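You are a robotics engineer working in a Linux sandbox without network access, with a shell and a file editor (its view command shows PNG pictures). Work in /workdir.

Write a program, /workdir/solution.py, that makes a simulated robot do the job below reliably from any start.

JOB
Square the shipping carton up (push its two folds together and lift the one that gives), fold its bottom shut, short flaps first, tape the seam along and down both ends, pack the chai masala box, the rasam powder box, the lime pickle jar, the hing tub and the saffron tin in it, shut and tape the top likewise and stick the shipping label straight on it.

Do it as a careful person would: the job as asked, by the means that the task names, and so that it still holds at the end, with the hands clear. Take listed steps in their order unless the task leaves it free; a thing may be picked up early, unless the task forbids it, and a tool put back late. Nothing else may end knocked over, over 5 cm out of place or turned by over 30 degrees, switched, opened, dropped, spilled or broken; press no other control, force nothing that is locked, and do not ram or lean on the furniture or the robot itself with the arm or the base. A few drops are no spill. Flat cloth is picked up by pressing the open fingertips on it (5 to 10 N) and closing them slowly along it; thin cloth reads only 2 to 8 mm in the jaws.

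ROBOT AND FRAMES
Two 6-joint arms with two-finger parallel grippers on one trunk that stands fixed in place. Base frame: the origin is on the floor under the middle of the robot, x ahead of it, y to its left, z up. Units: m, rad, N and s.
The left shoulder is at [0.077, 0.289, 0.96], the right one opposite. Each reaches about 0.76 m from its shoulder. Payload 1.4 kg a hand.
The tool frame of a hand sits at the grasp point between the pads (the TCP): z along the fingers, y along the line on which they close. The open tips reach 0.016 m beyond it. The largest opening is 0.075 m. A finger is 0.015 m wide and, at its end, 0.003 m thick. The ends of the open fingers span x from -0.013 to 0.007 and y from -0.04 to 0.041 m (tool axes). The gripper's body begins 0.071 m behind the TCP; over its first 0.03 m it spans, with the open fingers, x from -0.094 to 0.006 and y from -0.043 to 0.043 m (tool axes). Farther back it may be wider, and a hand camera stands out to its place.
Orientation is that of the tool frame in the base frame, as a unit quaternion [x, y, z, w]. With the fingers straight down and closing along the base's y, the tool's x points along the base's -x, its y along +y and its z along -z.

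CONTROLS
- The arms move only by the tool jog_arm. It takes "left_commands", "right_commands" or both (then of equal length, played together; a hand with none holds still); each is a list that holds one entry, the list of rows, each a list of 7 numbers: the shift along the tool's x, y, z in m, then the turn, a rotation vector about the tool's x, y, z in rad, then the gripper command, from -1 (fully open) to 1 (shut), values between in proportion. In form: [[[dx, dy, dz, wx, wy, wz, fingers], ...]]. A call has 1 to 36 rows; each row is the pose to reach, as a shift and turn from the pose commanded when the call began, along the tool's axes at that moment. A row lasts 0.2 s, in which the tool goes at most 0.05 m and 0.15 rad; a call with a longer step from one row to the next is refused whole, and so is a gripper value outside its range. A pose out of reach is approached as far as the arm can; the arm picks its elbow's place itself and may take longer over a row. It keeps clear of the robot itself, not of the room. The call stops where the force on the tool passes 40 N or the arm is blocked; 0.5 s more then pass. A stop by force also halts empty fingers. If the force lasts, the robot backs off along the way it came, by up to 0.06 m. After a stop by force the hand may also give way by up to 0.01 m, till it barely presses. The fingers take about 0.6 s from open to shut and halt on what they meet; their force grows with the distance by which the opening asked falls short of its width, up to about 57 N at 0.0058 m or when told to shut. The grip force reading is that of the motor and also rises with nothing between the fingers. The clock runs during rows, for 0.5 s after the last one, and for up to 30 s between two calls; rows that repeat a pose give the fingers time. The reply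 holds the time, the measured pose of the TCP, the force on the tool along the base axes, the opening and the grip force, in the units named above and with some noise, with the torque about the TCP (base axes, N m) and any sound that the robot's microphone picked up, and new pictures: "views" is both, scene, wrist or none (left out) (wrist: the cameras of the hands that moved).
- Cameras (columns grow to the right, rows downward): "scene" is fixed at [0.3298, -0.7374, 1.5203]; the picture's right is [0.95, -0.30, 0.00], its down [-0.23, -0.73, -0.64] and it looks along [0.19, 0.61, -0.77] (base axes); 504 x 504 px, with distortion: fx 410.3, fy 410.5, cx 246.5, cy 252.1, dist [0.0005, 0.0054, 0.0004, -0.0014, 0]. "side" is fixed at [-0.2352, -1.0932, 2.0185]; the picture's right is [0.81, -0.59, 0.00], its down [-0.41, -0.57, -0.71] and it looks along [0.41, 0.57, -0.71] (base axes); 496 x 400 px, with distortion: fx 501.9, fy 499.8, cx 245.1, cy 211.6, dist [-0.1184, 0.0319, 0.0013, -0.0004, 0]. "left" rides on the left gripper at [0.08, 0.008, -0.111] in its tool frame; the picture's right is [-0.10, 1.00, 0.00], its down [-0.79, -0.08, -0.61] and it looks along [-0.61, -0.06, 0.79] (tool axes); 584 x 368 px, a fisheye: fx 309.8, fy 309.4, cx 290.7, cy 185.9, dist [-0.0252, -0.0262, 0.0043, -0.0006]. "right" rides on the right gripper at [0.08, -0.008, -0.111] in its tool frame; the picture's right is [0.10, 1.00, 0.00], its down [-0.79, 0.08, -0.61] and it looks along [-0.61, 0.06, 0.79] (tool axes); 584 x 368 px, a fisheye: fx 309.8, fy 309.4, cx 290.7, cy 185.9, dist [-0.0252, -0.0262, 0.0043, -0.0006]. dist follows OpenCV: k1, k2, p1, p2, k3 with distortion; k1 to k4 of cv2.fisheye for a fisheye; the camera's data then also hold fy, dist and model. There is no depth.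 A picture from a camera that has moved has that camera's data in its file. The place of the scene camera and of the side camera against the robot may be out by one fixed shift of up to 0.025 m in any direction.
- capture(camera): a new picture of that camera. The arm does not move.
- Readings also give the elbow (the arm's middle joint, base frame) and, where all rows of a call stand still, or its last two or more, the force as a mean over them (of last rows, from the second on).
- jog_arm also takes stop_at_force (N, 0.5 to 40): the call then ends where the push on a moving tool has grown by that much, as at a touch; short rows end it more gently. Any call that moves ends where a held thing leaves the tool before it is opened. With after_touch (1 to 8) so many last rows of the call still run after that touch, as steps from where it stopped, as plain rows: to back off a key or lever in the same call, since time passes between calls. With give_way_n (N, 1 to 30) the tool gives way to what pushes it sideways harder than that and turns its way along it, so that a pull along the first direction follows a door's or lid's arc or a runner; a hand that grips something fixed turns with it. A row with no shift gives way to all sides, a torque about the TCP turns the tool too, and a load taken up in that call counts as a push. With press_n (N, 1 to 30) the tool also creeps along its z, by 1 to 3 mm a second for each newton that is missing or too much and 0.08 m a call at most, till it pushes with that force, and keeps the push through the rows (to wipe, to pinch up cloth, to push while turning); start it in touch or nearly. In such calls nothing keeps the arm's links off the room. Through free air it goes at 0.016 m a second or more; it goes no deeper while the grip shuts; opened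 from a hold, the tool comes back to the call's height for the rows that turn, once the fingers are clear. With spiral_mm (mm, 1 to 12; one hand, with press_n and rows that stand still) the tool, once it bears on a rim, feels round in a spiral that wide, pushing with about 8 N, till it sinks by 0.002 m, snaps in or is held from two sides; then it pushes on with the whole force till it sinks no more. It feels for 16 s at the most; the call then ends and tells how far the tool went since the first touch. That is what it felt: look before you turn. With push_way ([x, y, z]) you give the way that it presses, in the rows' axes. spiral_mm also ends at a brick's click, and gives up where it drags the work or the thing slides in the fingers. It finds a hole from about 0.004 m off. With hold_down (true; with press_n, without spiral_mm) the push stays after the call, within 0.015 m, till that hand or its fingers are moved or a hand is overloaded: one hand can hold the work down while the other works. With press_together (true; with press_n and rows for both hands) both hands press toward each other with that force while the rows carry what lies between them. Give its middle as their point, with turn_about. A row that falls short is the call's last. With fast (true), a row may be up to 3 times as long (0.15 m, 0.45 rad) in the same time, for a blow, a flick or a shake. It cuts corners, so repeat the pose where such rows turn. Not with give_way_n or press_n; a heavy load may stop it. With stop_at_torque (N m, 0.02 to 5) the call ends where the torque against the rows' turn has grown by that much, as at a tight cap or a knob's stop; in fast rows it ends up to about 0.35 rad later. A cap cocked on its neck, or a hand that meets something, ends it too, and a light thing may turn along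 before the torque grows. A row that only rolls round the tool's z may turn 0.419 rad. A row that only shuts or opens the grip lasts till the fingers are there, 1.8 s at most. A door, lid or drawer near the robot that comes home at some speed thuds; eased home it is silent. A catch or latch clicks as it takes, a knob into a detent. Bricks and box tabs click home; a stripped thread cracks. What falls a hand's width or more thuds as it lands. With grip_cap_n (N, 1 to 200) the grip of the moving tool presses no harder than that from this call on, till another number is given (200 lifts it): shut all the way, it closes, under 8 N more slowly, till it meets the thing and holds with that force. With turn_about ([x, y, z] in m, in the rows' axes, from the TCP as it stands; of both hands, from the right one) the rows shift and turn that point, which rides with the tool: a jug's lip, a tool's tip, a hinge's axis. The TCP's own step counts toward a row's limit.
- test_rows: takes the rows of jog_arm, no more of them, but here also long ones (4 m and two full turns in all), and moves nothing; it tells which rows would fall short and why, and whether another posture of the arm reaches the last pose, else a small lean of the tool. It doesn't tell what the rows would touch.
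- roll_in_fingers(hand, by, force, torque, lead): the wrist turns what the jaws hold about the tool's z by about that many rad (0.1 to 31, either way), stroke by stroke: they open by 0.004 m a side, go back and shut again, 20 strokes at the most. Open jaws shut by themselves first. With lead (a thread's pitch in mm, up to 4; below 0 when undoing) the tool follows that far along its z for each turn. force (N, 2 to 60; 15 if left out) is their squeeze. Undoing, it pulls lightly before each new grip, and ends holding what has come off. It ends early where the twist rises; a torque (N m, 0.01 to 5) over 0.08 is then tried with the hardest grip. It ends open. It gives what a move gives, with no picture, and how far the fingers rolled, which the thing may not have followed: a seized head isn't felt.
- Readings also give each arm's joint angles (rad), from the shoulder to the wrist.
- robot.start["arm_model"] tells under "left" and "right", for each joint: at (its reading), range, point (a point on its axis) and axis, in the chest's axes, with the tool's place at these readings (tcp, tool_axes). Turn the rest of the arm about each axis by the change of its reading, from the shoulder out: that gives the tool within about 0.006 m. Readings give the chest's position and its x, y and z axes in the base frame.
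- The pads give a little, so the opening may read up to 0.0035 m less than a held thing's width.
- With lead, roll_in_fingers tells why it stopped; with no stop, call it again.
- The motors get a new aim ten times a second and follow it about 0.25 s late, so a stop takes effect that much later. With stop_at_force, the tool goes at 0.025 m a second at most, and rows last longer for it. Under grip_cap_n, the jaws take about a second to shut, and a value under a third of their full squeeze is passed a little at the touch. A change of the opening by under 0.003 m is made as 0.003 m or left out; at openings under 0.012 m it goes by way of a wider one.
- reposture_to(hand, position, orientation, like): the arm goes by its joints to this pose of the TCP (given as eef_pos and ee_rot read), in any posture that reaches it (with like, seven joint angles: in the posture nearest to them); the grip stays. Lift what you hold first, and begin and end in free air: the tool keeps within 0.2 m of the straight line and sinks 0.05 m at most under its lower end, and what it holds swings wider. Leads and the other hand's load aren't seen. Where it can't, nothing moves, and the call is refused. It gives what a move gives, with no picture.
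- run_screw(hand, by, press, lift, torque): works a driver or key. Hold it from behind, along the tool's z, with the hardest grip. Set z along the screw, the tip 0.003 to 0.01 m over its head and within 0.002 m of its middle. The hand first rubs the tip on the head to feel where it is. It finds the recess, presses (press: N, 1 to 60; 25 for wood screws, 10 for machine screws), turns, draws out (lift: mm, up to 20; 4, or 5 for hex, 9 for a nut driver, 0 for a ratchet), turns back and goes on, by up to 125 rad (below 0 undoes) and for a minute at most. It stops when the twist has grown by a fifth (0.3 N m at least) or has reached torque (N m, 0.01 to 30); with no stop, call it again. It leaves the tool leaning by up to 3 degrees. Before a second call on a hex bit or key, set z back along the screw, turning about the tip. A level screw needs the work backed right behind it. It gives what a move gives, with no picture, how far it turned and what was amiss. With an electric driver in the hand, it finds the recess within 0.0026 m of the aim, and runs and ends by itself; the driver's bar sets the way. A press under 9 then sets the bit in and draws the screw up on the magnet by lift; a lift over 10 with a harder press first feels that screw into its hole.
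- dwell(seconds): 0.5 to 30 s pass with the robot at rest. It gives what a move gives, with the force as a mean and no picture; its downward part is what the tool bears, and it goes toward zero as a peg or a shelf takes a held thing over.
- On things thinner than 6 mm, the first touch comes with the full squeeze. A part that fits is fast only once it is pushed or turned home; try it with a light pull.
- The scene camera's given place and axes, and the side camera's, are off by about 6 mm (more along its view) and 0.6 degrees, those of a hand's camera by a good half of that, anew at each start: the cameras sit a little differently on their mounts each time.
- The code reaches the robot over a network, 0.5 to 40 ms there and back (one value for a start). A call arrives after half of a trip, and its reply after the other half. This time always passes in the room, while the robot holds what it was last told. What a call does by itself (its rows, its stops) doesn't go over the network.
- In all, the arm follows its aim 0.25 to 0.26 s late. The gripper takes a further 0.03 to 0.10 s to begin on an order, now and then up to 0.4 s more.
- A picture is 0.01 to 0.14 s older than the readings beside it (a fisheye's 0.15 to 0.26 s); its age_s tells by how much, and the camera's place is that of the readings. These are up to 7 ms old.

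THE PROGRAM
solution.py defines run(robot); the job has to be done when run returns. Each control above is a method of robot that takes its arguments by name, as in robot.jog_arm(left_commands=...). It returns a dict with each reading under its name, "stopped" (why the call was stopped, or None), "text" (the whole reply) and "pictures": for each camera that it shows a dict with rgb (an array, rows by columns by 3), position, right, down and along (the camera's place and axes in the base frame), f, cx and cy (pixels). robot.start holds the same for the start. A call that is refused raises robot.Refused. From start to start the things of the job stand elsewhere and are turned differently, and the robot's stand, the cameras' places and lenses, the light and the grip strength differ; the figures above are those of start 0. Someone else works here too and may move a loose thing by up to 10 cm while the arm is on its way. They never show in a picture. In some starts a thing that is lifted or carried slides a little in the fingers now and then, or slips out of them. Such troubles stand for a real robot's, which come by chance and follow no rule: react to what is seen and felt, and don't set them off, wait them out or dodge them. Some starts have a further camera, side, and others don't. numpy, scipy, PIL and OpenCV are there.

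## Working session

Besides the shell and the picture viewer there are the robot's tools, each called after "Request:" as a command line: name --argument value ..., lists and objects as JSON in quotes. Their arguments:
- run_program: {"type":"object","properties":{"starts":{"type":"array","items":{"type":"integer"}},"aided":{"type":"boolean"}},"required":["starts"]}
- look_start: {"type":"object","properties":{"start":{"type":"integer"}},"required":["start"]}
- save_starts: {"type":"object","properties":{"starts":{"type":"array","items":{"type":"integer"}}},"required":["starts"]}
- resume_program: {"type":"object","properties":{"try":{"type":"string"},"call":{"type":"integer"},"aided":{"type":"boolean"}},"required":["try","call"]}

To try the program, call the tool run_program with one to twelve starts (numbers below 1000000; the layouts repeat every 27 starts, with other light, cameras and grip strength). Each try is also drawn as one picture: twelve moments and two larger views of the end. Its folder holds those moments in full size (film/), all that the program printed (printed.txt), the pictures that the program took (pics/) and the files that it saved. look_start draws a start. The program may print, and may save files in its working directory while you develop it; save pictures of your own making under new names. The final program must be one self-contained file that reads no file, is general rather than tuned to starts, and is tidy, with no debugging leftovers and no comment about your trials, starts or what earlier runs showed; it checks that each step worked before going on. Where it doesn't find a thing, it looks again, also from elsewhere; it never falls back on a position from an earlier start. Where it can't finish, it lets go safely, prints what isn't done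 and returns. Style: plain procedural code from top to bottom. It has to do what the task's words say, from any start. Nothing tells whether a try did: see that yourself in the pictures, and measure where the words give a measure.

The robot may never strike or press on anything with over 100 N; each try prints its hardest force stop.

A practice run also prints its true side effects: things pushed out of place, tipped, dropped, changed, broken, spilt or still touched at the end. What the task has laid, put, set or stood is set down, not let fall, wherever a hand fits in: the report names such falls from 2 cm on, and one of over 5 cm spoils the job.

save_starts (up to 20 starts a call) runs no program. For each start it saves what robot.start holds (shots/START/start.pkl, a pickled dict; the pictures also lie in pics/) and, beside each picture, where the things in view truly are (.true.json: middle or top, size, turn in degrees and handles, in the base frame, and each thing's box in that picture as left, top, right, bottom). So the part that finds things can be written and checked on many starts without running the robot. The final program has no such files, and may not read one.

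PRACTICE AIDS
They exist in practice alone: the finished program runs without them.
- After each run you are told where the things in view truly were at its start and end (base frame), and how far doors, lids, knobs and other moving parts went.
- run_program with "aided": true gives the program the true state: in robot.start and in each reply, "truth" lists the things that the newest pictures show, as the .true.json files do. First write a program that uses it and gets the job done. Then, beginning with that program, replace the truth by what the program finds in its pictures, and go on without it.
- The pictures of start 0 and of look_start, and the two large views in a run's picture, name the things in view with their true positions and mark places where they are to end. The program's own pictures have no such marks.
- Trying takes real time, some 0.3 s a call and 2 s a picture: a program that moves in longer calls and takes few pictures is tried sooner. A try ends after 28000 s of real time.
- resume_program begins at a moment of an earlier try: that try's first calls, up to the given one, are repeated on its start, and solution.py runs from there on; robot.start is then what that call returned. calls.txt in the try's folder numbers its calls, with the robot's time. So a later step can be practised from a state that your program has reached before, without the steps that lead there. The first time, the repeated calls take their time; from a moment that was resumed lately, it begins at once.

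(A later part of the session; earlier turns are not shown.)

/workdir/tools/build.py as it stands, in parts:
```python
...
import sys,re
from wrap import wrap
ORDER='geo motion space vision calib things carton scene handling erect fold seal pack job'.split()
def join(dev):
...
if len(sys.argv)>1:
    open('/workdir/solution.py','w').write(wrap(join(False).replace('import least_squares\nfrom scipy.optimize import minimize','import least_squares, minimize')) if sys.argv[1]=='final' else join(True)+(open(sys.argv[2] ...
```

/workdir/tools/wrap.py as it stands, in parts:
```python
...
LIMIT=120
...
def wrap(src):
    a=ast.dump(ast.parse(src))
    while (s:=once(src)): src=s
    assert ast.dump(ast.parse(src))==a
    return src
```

```bash
cd /workdir && cat >> tools/wrap.py <<'E'
def prose(src):
    import textwrap,re
    L=src.split('\n')
    for n in sorted((n for n in ast.walk(ast.parse(src)) if isinstance(n,ast.FunctionDef) and ast.get_docstring(n)),key=lambda n:-n.lineno):
        e=n.body[0]; a,b=e.lineno-1,e.end_lineno; ind=' '*e.col_offset
        if max(map(len,L[a:b]))>LIMIT:
            ps=('"""'+ast.get_docstring(n)+'"""').split('\n\n'); out=[]
            for p in ps:
                w=LIMIT
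                while len((ls:=textwrap.wrap(' '.join(p.split()),w,initial_indent=ind,subsequent_indent=ind))[-1])<28 and len(ls)>1 and w>95: w-=5
                out+=ls+['']
            L[a:b]=out[:-1]
    out=[]
    for l in L: out+=textwrap.wrap(l,LIMIT-12,subsequent_indent='# ') if l.startswith('# ') and len(l)>LIMIT else [l]
    return '\n'.join(out)
E
sed -i 's/from wrap import wrap/from wrap import wrap,prose/; s/wrap(join(False)/wrap(prose(join(False))/' tools/build.py && python3 tools/build.py final; awk 'length($0)>120{print NR": "$0}' solution.py; diff /tmp/nowrap.py solution.py | grep '^>' | cut -c3- | grep -v '"""' | head -330
```

```text
169:     G.cmd, G.q, G.way, G.bias, G.grip, G.arm, G.load, G.mount, G.push, G.point, G.held, G.empty = ({} for _ in range(12))
1637:              + abs(side) / 15000), rot(X, deg(side)) @ rot(Z, deg(turn)) @ rot(Y, -deg(tilt)) @ DOWN @ rot(Z, math.pi * flipped)
2296:                   - G.work).max() < 0.015 + 0.008 * attempt * (2 - G.box.legs) and abs(psi - turn(c[0])) < deg(4 + attempt):
from scipy.optimize import least_squares, minimize
                       (V(0.245, 0, 0.06), Y, q[3]), (V(0.074, 0, 0), -s * Z, q[4] - math.pi / 2),
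                       (V(0, 0, 0), s * X, q[5])):
    return dict(p=np.array(pic['position'], float), R=u @ vt, f=V(pic['f'], pic.get('fy', pic['f'])),
                c=V(pic['cx'], pic['cy']),
        xy = np.stack([x * g + 2 * k[2] * x * y + k[3] * (u + 2 * x * x),
                       y * g + k[2] * (u + 2 * y * y) + 2 * k[3] * x * y], -1)
# For each joint: how far friction keeps it behind its aim (rad), more so under load; its stiffness (N m /
# rad); its play.
ARM_SPREAD = np.r_[0.012, 0.015, 0.02, 0.04, 0.04, 0.03, 0.008, 0.015, 0.01, 0.01, [0.008] * 3, [0.01] * 3, [0.003] * 3,
                   [0.007] * 3]
    camera on the tool; load, the mass carried and its middle; held, balls round that; point, where the tool works;
    empty, the grip force on nothing. For each camera: fixed, its corrected place; cast and level, the table's colour
        G.r = G.robot.reposture_to(hand=h, position=p.tolist(), orientation=Rot.from_matrix(R).as_quat().tolist(),
                                   like=G.r[h + '_joint angles'])
    return torque / STIFF + (SLACK + SLACK_BY_LOAD * borne) * way - V(0, 0.001, 0.001, 0.002, 0,
                                                                      0) - V(0, 0.003, 0, 0, 0.01, 0) * own
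    return max(1, math.ceil(np.linalg.norm(b[0] - a[0]) / step - 1e-6),
               math.ceil(np.linalg.norm(rotvec(a[1].T @ b[1])) / turn - 1e-6))
            qc = np.clip(qc, LIM[:, 0] + V(0.01, 0.01, 0.26, 0.01, 0.03, 0.01),
                         LIM[:, 1] - V(0.01, 0.01, 0.01, 0.01, 0.03, 0.01))
            args[h + '_commands'] = [[[*map(float, R0.T @ (s[h][0][0] - p0)), *map(float, rotvec(R0.T @ s[h][0][1])),
                                       float(s[h][1])] for s in part]]
            return again > 0 and 'passed its limit' in why and drive({h: track[h][index[i + row]:] + track[h][-1:]
                                                                      for h in track}, again - 1, **kw)
    return drive({h: [(G.q[h] + (end[h] - G.q[h]) * min(1, i / n), G.grip[h] if grip is None else grip)
                      for i in range(1, n + hold + 1)] for h in end}, **kw)
FINGER = np.array([(.003, .001, .012, .004), (-.009, .001, .012, .004), (.002, .003, -.008, .005),
                   (-.018, .003, -.008, .005),
                   (-.004, .011, -.058, .011), (-.028, .011, -.058, .011), (-.052, .011, -.058, .011),
                   (-.08, .011, -.07, .012)])
                [(-.044, 0, -.125, .034), (-.044, 0, -.166, .04), (.087, 0, -.12, .019)]
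                + [(x, 0, -.119, .007) for x in (0, .012, .024, .036, .048, .06)])
        ease = min(ease, gap.min(),
                   gaps(P[rest], r[rest], [G.blocks[name] for name in touch if name in G.blocks]).min())
            vias += [q for q, m in (solve(h, p, between((p, R), (p, lean(heading(h, p), 45)), k)[1])
                                    for k in (0, 0.15, 0.3, 0.6)) if m > 0.3][:1]
        apart = [room('left', a, G.blocks, width['left'], whole('right', b, width['right']))
                 for a, b in zip(ways['left'], ways['right'])]
    return dict(view(name),
                arms=np.vstack([arms['left'][-9:], arms['right'][-9:], arms['right'][-12 - len(G.held['right']):-12]]))
            cv2.fillConvexPoly(mask, cv2.convexHull(np.clip(project(cam, ball[:3] + rim), -3e3, 3e3).astype(np.int32)),
                               0)
    return np.array([(x + r * math.cos(a), y + r * math.sin(a), z) for a in np.arange(16) * math.pi / 8
                     for z in (z0, z1)])
        score = cv2.filter2D(vote, -1, (inner * 2.0 - outer).astype(np.float32) / outer.sum(),
                             borderType=cv2.BORDER_CONSTANT)
        P = np.array([[[s * u, y + d, 0.012] for d in np.arange(-0.01, 0.0101, 0.001)] for s in (-1, 1)
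                      for u in np.linspace(0.062, 0.122, 7)])
        g, ok = sample(cam['im'][..., 1],
                       px), is_card(sample(cam['rb'], px), sample(cam['rg'], px)) & in_view(cam, px, 2)
        fit = least_squares(lambda x: np.r_[((project(nudged(cam, x), P[ok]) - hit[ok]) * n[ok]).sum(1),
                                            x * reach / V(.2, .2, .2, 1, 1, 1)],
    J = np.stack([((project(nudged(cam, e * 1e-5), P[keep]) - project(cam, P[keep])) * n[keep]).sum(1) / 1e-5
                  for e in np.eye(6)], 1)
                    out.append(s['seen'][2] @ np.r_[A.T @ (p - c) - s['seen'][0],
                                                    cv2.Rodrigues(A.T @ R @ s['seen'][1].T)[0].ravel()])
    fit = least_squares(misfit, np.r_[G.arm['left'], G.arm['right'], flat], loss='soft_l1', f_scale=2.0,
                        x_scale=np.r_[ARM_SPREAD, ARM_SPREAD, .01, .01, .02], max_nfev=10)
        s['p'], s['R'] = eye(s['name'],
                             *place_of(s['name'], s['q'] + unseen(s['name'], s['q'], s['way'], G.arm[s['name']])))
                   (0.29, 0.03, 1.0, -90, 60, -70), (0.39, 0.16, 0.94, -100, 50, -110),
                   (0.41, 0.08, 0.94, -110, 10, -120)],
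          'right': [(0.33, -0.19, 0.91, -120, 10, -90), (0.46, -0.19, 1.06, 30, 50, 110),
                    (0.31, -0.54, 0.91, 100, 10, 110),
                    (0.58, -0.31, 1.07, -20, 30, -110), (0.41, -0.39, 0.91, 10, 60, -60),
                    (0.39, -0.39, 0.92, -30, 40, -70)]}
HUES = {'red': (-14, 9, 0.3, 1), 'orange': (10, 23, 0.55, 1), 'tape': (20, 38, 0.53, 1), 'card': (24, 41, 0.27, 0.9),
        'yellow': (41, 58, 0.6, 1),
         'lime pickle jar': (0.052, 0.052, 0.07, True, 'lime cream'),
         'chai masala box': (0.056, 0.034, 0.075, False, 'green'),
        C = {name: (hue > a) & (hue < b) & (sat > c) & (sat <= d) & (val > 0.3 * level)
             for name, (a, b, c, d) in HUES.items()}
        yes, no = (sum((C[name] for name in names.split()), np.zeros(cam['rgb'].shape[:2], np.float32)) > 0
                   for names in kind.split('/'))
            maps[kind, z] += sample(votes(cam, kind),
                                    px) * (in_view(cam, px, 2) & ((P - cam['p']) @ cam['R'][:, 2] > 0))
            out.append((cam, lo, k, {kind: cv2.resize(votes(cam, kind)[lo[1]:hi[1], lo[0]:hi[0]], None, fx=k, fy=k)
                                     for kind in parts}))
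            return 2.0 * d @ d - sum(cv2.mean(crop, mask)[0] * cv2.countNonZero(mask) / w[2] ** 2 for w in wins
                                     for crop, mask in outlines(w, parts))
        x = x + steps * minimize(lack, simplex[0], method='Nelder-Mead',
                                 options=dict(initial_simplex=simplex, xatol=0.03, fatol=1e9, maxfev=70 * len(x))).x
    tally = np.array([sum(V(np.maximum(crop[mask > 0], 0).sum(), np.abs(crop[mask > 0]).sum(), mask.sum())
                          for crop, mask in outlines(w, shape(x))) / w[2] ** 2 for w in wins])
    stamp = [(kind, x, y, high * 0.5)
             for x, y in ((0.012, 0), (-0.012, 0), (0, 0.012), (0, -0.012))] + [(kind, 0, 0, high * 0.9),
                                                                                (kind, 0, 0, high * 0.1)]
    return fit_good(cams, name, sweep(cams, stamp, [0], (0.2, 0.85, -0.35, 0.46), avoid), [0] if is_round
                    else [0, 1.05, 2.1])
ROLL, HUB, HANDLE = drum(0.039, 0.008, 0.054, -0.024,
                         0.024), drum(0.039, 0.008, 0.038, 0.024,
                                      0.026), cuboid(-0.1535, -0.025, -0.029, -0.009, -0.016, 0.016)
    stamp += [(grid, V(0.039, 0.008, z) + d * r - middle) for d in ring
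              for grid, r, z in ((red, 0.024, 0.025), (roll, 0.047, -0.008))]
    for turn, pitch, side in np.radians(list(itertools.product(range(-180, 180, 10), range(-60, 61, 12),
                                                               range(-120, 121, 30)))):
        score = sum(grid.take(at + int(np.round(A @ d / cell) @ (size[1] * size[2], size[2], 1)), mode='clip')
                    for grid, d in stamp)
        if score > 1.25 * len(stamp) and len(guesses) < 5 and all(np.trace(A.T @ gun_frame(y)[1]) < 2.4
                                                                  for y in guesses):
    stamp += [('dark / white', 0.072, y, 0.075)
              for y in (-0.03, 0, 0.03)] + [('/ white', -0.07, y, 0.075) for y in (-0.03, 0, 0.03)]
    avoid = [(*placed(G.at['leaflet'], V(x, y, 0))[:2], 0.09) for x in (0.05, 0.15)
             for y in np.linspace(-0.18, 0.18, 7)]
    stamp = [('paper / table', 0.02, y, 0.027)
             for y in np.linspace(-0.19, 0.19, 7)] + [('table / paper', -0.015, y, 0)
                                                      for y in np.linspace(-0.19, 0.19, 7)]
    u, v = np.meshgrid(np.arange(min(lo, hi) - 0.016, max(lo, hi) + 0.016, 0.002), np.arange(*along, 0.01),
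                       indexing='ij')
        step = step + sum(((top[8 + k:len(top) - 8 + k] - top[8 - k:len(top) - 8 - k])
                           * (seen[16:] & seen[:-16])).sum(1) for k in (2, 4, 8))
    return {'left': (c + square @ Y * LONG / 2 - Z * CARD, leaning @ Y, WIDE),
            'right': (c - square @ Y * LONG / 2 - Z * CARD, -leaning @ Y, WIDE),
            'far': (c + leaning @ X * WIDE / 2, square @ X, LONG),
            'near': (c - leaning @ X * WIDE / 2, -square @ X, LONG)}
        return {'skew': box.skew, **box.flaps, 'c': V(x[0], x[1], rim), 'psi': x[2], 'legs': legs,
                **dict(zip(free, x[3:]))}
    x, pure, _ = match(cams, shape, x, [0.012 * loose, 0.012 * loose, 0.08 * loose,
                                        *(0.08 if k == 'skew' else 12 for k in free)], 0.04 * loose)
            inside, near = inside + card[mask > 0].sum(), near + card[cv2.dilate(mask,
                                                                                 np.ones((2 * reach + 1,)
                                                                                         * 2)) > 0].sum()
        tries = [fit_box(cams, G.box.legs, free, (*(G.box.c[:2] + d), G.box.psi), 3.0)
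                 for d in ((0, 0), (0.06, 0), (-0.06, 0), (0, 0.06), (0, -0.06))]
    P = G.box.c + np.stack(np.broadcast_arrays(V(-0.045, -0.012, 0.012, 0.045)[:, None], u, 0.002 - np.abs(way - u)),
                           -1) @ A.T
    fits = [match(cams, lying_shape, (*guess[:3], deg(skew)), (0.015, 0.015, 0.08, 0.15), 0.07)
            for skew in (-18, -45, -75)]
        return {CARDBOARD: [placed(x, cuboid(a * 0.135, (a + 1) * 0.135, b * 0.1025, (b + 1) * 0.1025, 0.002, 0.012))
                            for a in (-1, 0) for b in (-2, -1, 0, 1)]}
# Poses (place, heading, tilt, roll) from which the hands look over the table, and shifts of them for a
# second and third look.
OVERVIEW = {'left': [(0.43, 0.1, 0.97, -60, 10, -100), (0.27, 0.11, 0.97, -50, 20, -50),
                     (0.48, 0.25, 0.95, -50, 10, 10)],
            'right': [(0.48, -0.53, 1.0, -50, 40, -100), (0.22, -0.64, 0.97, -20, 20, -10),
                      (0.46, -0.27, 1.04, -40, 30, 10)]}
        travel({h: (V(*OVERVIEW[h][i][:3]) + ELSEWHERE[attempt], lean(*OVERVIEW[h][i][3:])) for h in hands},
               grip=-1.0, hold=2)
        x = spot_thing(look('right') + [snap('left')] if attempt < 0
                       else overview(['right' if name == 'gun' else 'left'], attempt), name)
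    G.blocks.update(wall=block((0.5, 0.46, 1), 0, (2, 0.1, 2)), stand=block((0, 0, 0.68), 0, (0.32, 0.9, 0.41)),
                    mast=block((-0.02, 0, 1.2), 0, (0.1, 0.1, 0.7)))
    furnish(find_edge(cams, 0, 0.22, 0.40, (-0.72, 0.32)), find_edge(cams, 1, 0.52, 0.3, (0.36, 0.8)),
            find_edge(cams, 1, -0.95, -0.65, (0.36, 0.8)))
                     [(0.039 + 0.028 * math.cos(a), 0.008 + 0.028 * math.sin(a), z, 0.026)
                      for a in np.arange(6) * math.pi / 3 for z in (-0.006, 0.006)] +
                     [(0.1415, -0.0505, z, 0.012)
                      for z in (-0.018, 0, 0.018)] + [(0.105, -0.03, z, 0.018) for z in (-0.012, 0.012)])
    ways = [(t, a) for t in range(-150, 91, 15)] if is_round else [(math.degrees(x[2]) + 90 * k, (b, a)[k % 2])
                                                                   for k in range(0, 4, 2 if narrow else 1)]
    rated = [(merit('left', [good_pose(name, x, turn, tilt, back) for back in (0, 0.028, 0.055)], ('table',), (name,),
                    min(0.075, width + 0.022))
              - 0.008 * (width > b) - 1e-4 * i - 2e-5 * abs((turn - heading('left', x) + 180) % 360 - 180), turn, tilt,
              width) for turn, width in ways for i, tilt in enumerate(tilts)]
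    return np.array([(*((placed(x, V(along, 0, z)) - p) @ R), b / 2) for along in ((b - a) / 2, (a - b) / 2)
                     for z in (r, high - r)])
    return gaps(G.needed[:, :3], G.needed[:, 3],
                [block((*place[:2], TABLE + high / 2), 0, (0.05, 0.05, high))]).min(initial=1) < margin
                    if merit('left', poses, (), ('table', name),
                             grasp[3] + 0.02) > 0.01 and (not tilts or grasps(name, G.aside[0], tilts, True)):
    return V(-0.052, -0.019,
             -0.003
             + abs(side) / 15000), rot(X, deg(side)) @ rot(Z, deg(turn)) @ rot(Y, -deg(tilt)) @ DOWN @ rot(Z, math.pi * flipped)
    return [(p, R) for p, R in (gun_grasp(*way) for way in ways)
            if gaps(p + hand[:, :3] @ R.T, hand[:, 3], [HEAD]).min() > 0.003]
    poses, under = [on_gun(x, grasp, back)
                    for back in (0, 0.07)], [name for name in G.blocks if name.startswith(('table', 'leaflet', 'flap'))]
    go({h: [(p, R, G.grip[h] if G.load[h] else min(G.grip[h], -0.4), 0 * Z), (p, R),
            (p + Z * 0.04 - R[:, 2] * 0.02, R)]}, step=0.012)
            grasp = max(odd_grasps(), key=lambda g: min(gun_ease(x, g), 0.012) + 0.02 * np.abs(g[1][1:, 1]).max()
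                        + 0.002 * (gun_ease(goal, g) > 0))
        places = [goal] + [V(0.45, -0.56, deg(turn), high, 0, deg(roll))
                           for high, roll in ((0, 0), (0.02, 30), (0.024, -30))
                           for turn in (30, -10, 70, -50, 110, -90, 150, -130, 180)]
    while it lies crosswise.
        return merit(h, [edge_pose(h, start + (end - start) * k, half, off, *angles, gap) for gap in (0, 0.02)],
                     ('table', 'carton'), GOODS, 0.0)
        return {h: edge_pose(h, start + (end - start) * k, half, off, *(a + (b - a) * k), **kw)
                for h, (a, b) in ends.items()}
    return np.vstack([np.column_stack([points, np.full(len(points), 0.015)])]
                     + [np.column_stack(balls('left', reach('left', *e[:2]), 0.0)) for e in poses])
        clear_away(room_for([poses(k, gap=gap)['left'] for k, gap in ((0, 0.02), (0, 0), (0.5, 0), (1, 0))],
                            np.vstack([flat_outline(x + (end - x) * k) for k in (0.25, 0.5, 1)])))
        left, right = V(0, 0.205, 0.004), V(0, 0.205 - LONG - WIDE * math.cos(deg(angle)),
                                            0.004 + WIDE * math.sin(deg(angle)))
        L, R = A @ rot(Y, -deg(along + (30 - along) * share)) @ lean(-90, 15 + 18 * share,
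                                                                     -90), A @ rot(Y, -deg(5)) @ lean(90, -tilt, 90)
                'right': (placed(x, right + V(0, -gap, up)) - R @ V(0, 0.002 + min(past / 4, 0.02), 0.016 - past), R,
                          1.0, -push - Z * press)}
    go({'right': [poses(angle, 1, 0, press, REST)['right']
                  for angle, press in ((110, 6), (120, 5), (130, 5), (137, 6), (137, 8), (137, 8))]}, step=0.012)
    go({'right': [poses(angle, 0, 0, press, REST)['right']
                  for angle, press in ((130, 3), (115, 2), (100, 1), (85, 0))]}, step=0.015)
    G.blocks['carton'] = block((*x[:2], TABLE + WIDE / 2 * math.cos(x[3])), x[2],
                               (0.272, LONG - WIDE * math.sin(x[3]), WIDE * math.cos(x[3]) + 0.004))
        return tip(hinge - F @ X * FLAP + (B @ V(0.028, 0, off) if grip > 0.65 else (B + F) @ X * 0.014),
                   B @ rot(Z, deg(-10)) @ lean(0, 90, -90), grip)
    drag = [at(k, tilt, 55 - 10 * k, None, 0.004 * k)
            for k, tilt in ((0.1, 4), (0.3, 12), (0.5, 21), (0.75, 32), (1, 42))]
    over = [at(1, tilt, 45 - 17 * (tilt - 42) / 48, tilt + 2, 0.008, 0, grip)
            for tilt, grip in ((48, 0.6), (55, 0.4), (62, 0.2), (70, 0), (80, -0.2), (88, -0.4))]
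            set_box(c=V(goal[0] + 0.135, goal[1] + 0.03), psi=0.0, skew=deg(-20), legs=True, left=0, right=0,
                    far=-5, near=0)
        go({'right': [at(0, 0, 1, down=-1), at(0, 0, 1, down=3), at(5, 10, 0.8, down=5), at(20, 14, 0.4, down=6),
                      at(35, 14, 0, down=6), at(45, 14, 0, down=6),
                      at(25, 0, 0, down=1), at(22, 0, 0, grip=0.0), at(22, 0, 0, grip=0.0, deep=0.125)]},
           step=0.01, turn=0.08)
                go({'right': [at(bend, down=3), at(0, down=5), at(-0.8 * bend - more, down=5), at(0, down=1),
                              at(0, grip=0.0), at(0, grip=0.0, deep=0.125)]}, step=0.01, turn=0.08)
    return (*tip(spot(box, *(V(0.007, s * LONG / 2, -CARD) + up * 0.057 + n * (0.006 + gap))), R), 1.0,
            -A @ n * torque / 0.057)
    together([at(first), at(first + 7, torque * 0.6), at(first + 17, torque), at(first + 30, torque),
              *(at(bend, 0.16) for bend in (60, 75, 90, 100) if bend > first + 30)], step=0.012)
    go({'right': [at(80, 0.05)['right'], at(60)['right'], at(45, gap=0.02)['right'], bar(0.085, -0.19),
                  bar(0.072, -0.08)]}, step=0.02)
    go({'right': [bar(0.047, -0.077), bar(0.025, -0.069, 1.5), bar(0.005, -0.064, 2.5), bar(-0.007, -0.063, 3)]},
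       step=0.008)
    together([{'left': e['left'], 'right': bar(-0.007, -0.063, down)}
              for e, down in ((at(92, 0.1), 3.5), (at(80), 4.5), (at(60, gap=0.02), 4.5))], step=0.012)
    go({'right': [bar_pose(box, 0.03, -0.063, -0.022, 42, 0, 5), bar_pose(box, 0.085, -0.075, -0.022, 46, 0, 5)]},
       step=0.012)
    go({'right': [bar(0.012, 0.057, 5), bar(0.002, 0.056, 7), bar(0.002, 0.056, 10), bar(0.002, 0.056, 13)]},
       step=0.008)
    go({'left': [sweeping(*e) for e in ((10, 0), (30, 0), (45, 1), (60, 2), (75, 3), (90, 4), (90, 8), (90, 12))]},
       step=0.01)
        stuck = rips({'right': [at(-0.1, 0.016), at(-0.1, 0.014, 0, 5), at(-0.1, 0.014, 0, 10), at(-0.1, 0.014, 0, 10),
                                at(-0.085, 0.014, 2, 10)]})
    return {'left': end_pose(box, off, gap, push, up),
            'right': roller_pose(box, -0.134 - gap, up - 0.04, 85, push, v=-off)}
        if np.abs(c[:2]
                  - G.work).max() < 0.015 + 0.008 * attempt * (2 - G.box.legs) and abs(psi - turn(c[0])) < deg(4 + attempt):
        return {kind: [at + lump @ B.T]
                for kind, lump in (('tape red / drab paper', ROLL), ('red / drab paper tape', HUB),
                                   ('red / drab paper', HANDLE))}
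            return {'right': roller_pose(box, s * u, z + trim[2], pitch, -s * push, v=side + trim[0]),
                    'left': brace_pose(box, 0, 18, s * push * 0.35)}
    go({'right': [at(-0.106, 0.033, 75), at(-0.103, 0.014, 74), at(-0.103, 0.014, 74, 0, 5),
                  at(-0.103, 0.014, 74, 0, 9)]}, step=0.008)
    go({'right': [at(0.116, 0.014 + rise, 42, 0, 4, trim=trim), at(0.118, 0.022 + rise, 40),
                  at(0.147, 0.022 + rise, 40)]}, step=0.008)
    Returns whether it is down.
    go({'right': [(*aim('right'), 1.0, 0 * Z), at(u, max(-0.03, roller_at(box)[2] + 0.01), pitch),
                  at(u, 0.09, max(70, pitch))]}, step=0.015)
    R = A @ rot(Y, deg(turn - (60 if h == 'left' else 75))) @ lean(-90 * s,
                                                                   *((55 - turn / 8, 0) if h == 'left' else (45, 180)))
        together([over(-0.024, 0.14, 0, 0, 10)] + [over(-0.02, 0.175, turn, 0, 10)
                                                   for turn in (0, 0, 0, 0, 0, 0, 45, 45, 85, 85, 85)], step=0.008)
SLOTS = [(0.029, FAR_END, SMALL), (-0.031, FAR_END, SMALL), (-0.002, MIDDLE, ('lime pickle jar',)),
         (0.034, NEAR_END, BOXES), (-0.025, NEAR_END, BOXES)]
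        return np.exp(-np.min(spare,
                              0) / 0.005).sum() + 0.1 * (((slot - (v, u, 0, 0)) / (0.006, 0.005, 20, 10)) ** 2).sum()
        grasp = min(grasps(name, x, tilts, True), key=lambda g: slots[g[2]][0] + math.exp(-1 - g[0] / 0.005),
                    default=None)
            moved.append(next((name for name in names + others
                               if name not in moved and park(name, tilts if name in names else ())), None))
    return tip(spot((G.box.c, G.box.psi), 0.042, u, z),
               lean(math.degrees(G.box.psi) - 88.8 + way[0] + way[2] / 100, tilt, way[2]), grip)
            return tip(placed(x, V(-0.037 - 0.012 * abs(math.sin(deg(way[0]))) - back, 0, 0.075 + up)),
                       lean(math.degrees(x[2]) + way[0], *way[1:]), grip)
            poses = [at(way, 0, 0), at(way, 0.05, 0), at(way, 0.09, 0.09), laying_pose(way, 0.02, 0.085, 76),
                     laying_pose(way, 0.14, 0.04)]
            return min(0.012, merit('left', poses, ('feeder', 'label'), (),
                                    0.036)) - 1.2e-4 * abs(way[0]) - 4e-4 * abs(way[1] - 78)
        way = max(((twist, tilt, roll) for twist in (0, -15, -30, -45) for tilt in (78, 70, 62)
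                   for roll in (90, -90)), key=ease)
        seen = find_label([snap(n) for n in ('left', *G.watchers)],
                          (x[0] - 0.02, x[0] + 0.02, x[1] - 0.02, x[1] + 0.02))
        return {'white / card tape': [spot(box, x[0], x[1], 0.003)
                                      + cuboid(-0.038, 0.038, -0.057, 0.057, 0, 0) @ rot(Z, box[1] + x[2]).T]}
    go({'left': [at(0.037, 0.012, grip=0.75)] * 3 + [at(0.055, 0.014, grip=0.75), at(0.08, 0.018, grip=0.75)]},
       step=0.005)
        go({'right': [dab(u, 0.02), dab(u, 0.002), dab(u, 0.002, 7), dab(u, 0.002, 7), dab(u, 0.002, 2), dab(u, 0.02)]},
           step=0.012)
    poses = [clamp_pose('left', V(work[0] + dx, work[1], TABLE + z), 0.0, turn, 0.03)
             for dx, z, turn in ((-0.026, 0.1, 0), (0.035, 0.087, 85))]
    return room_for(poses, np.array([spot((c, deg(turn)), v, u, -0.07) for turn in (-5, 10, 25, 40, 52)
                                     for v in np.linspace(-0.085, 0.085, 5) for u in np.linspace(-0.12, 0.12, 7)]))
        return min(gun_ease(x, WORK_GRASP), gun_ease(x, gun_grasp(15, False)), x[1] - G.table[2] - 0.08,
                   G.bench[1] - 0.335 - x[1])
    G.rack = max((V(x, y, deg(turn)) for y in (-0.61, -0.63, -0.59, -0.65, -0.67) for x in (0.46, 0.43)
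                  for turn in (30, 25)), key=rack_ease)
STEPS = [('clearing the table', prepare), ('squaring the carton up', square_up), ('standing it up', stand_up),
         ('folding its bottom shut', shut_bottom),
    for step in (lambda: leave('right'), lambda: leave('left'), lambda: G.load['right'] and lay_gun(G.rack),
                 set_aside, tidy):
```

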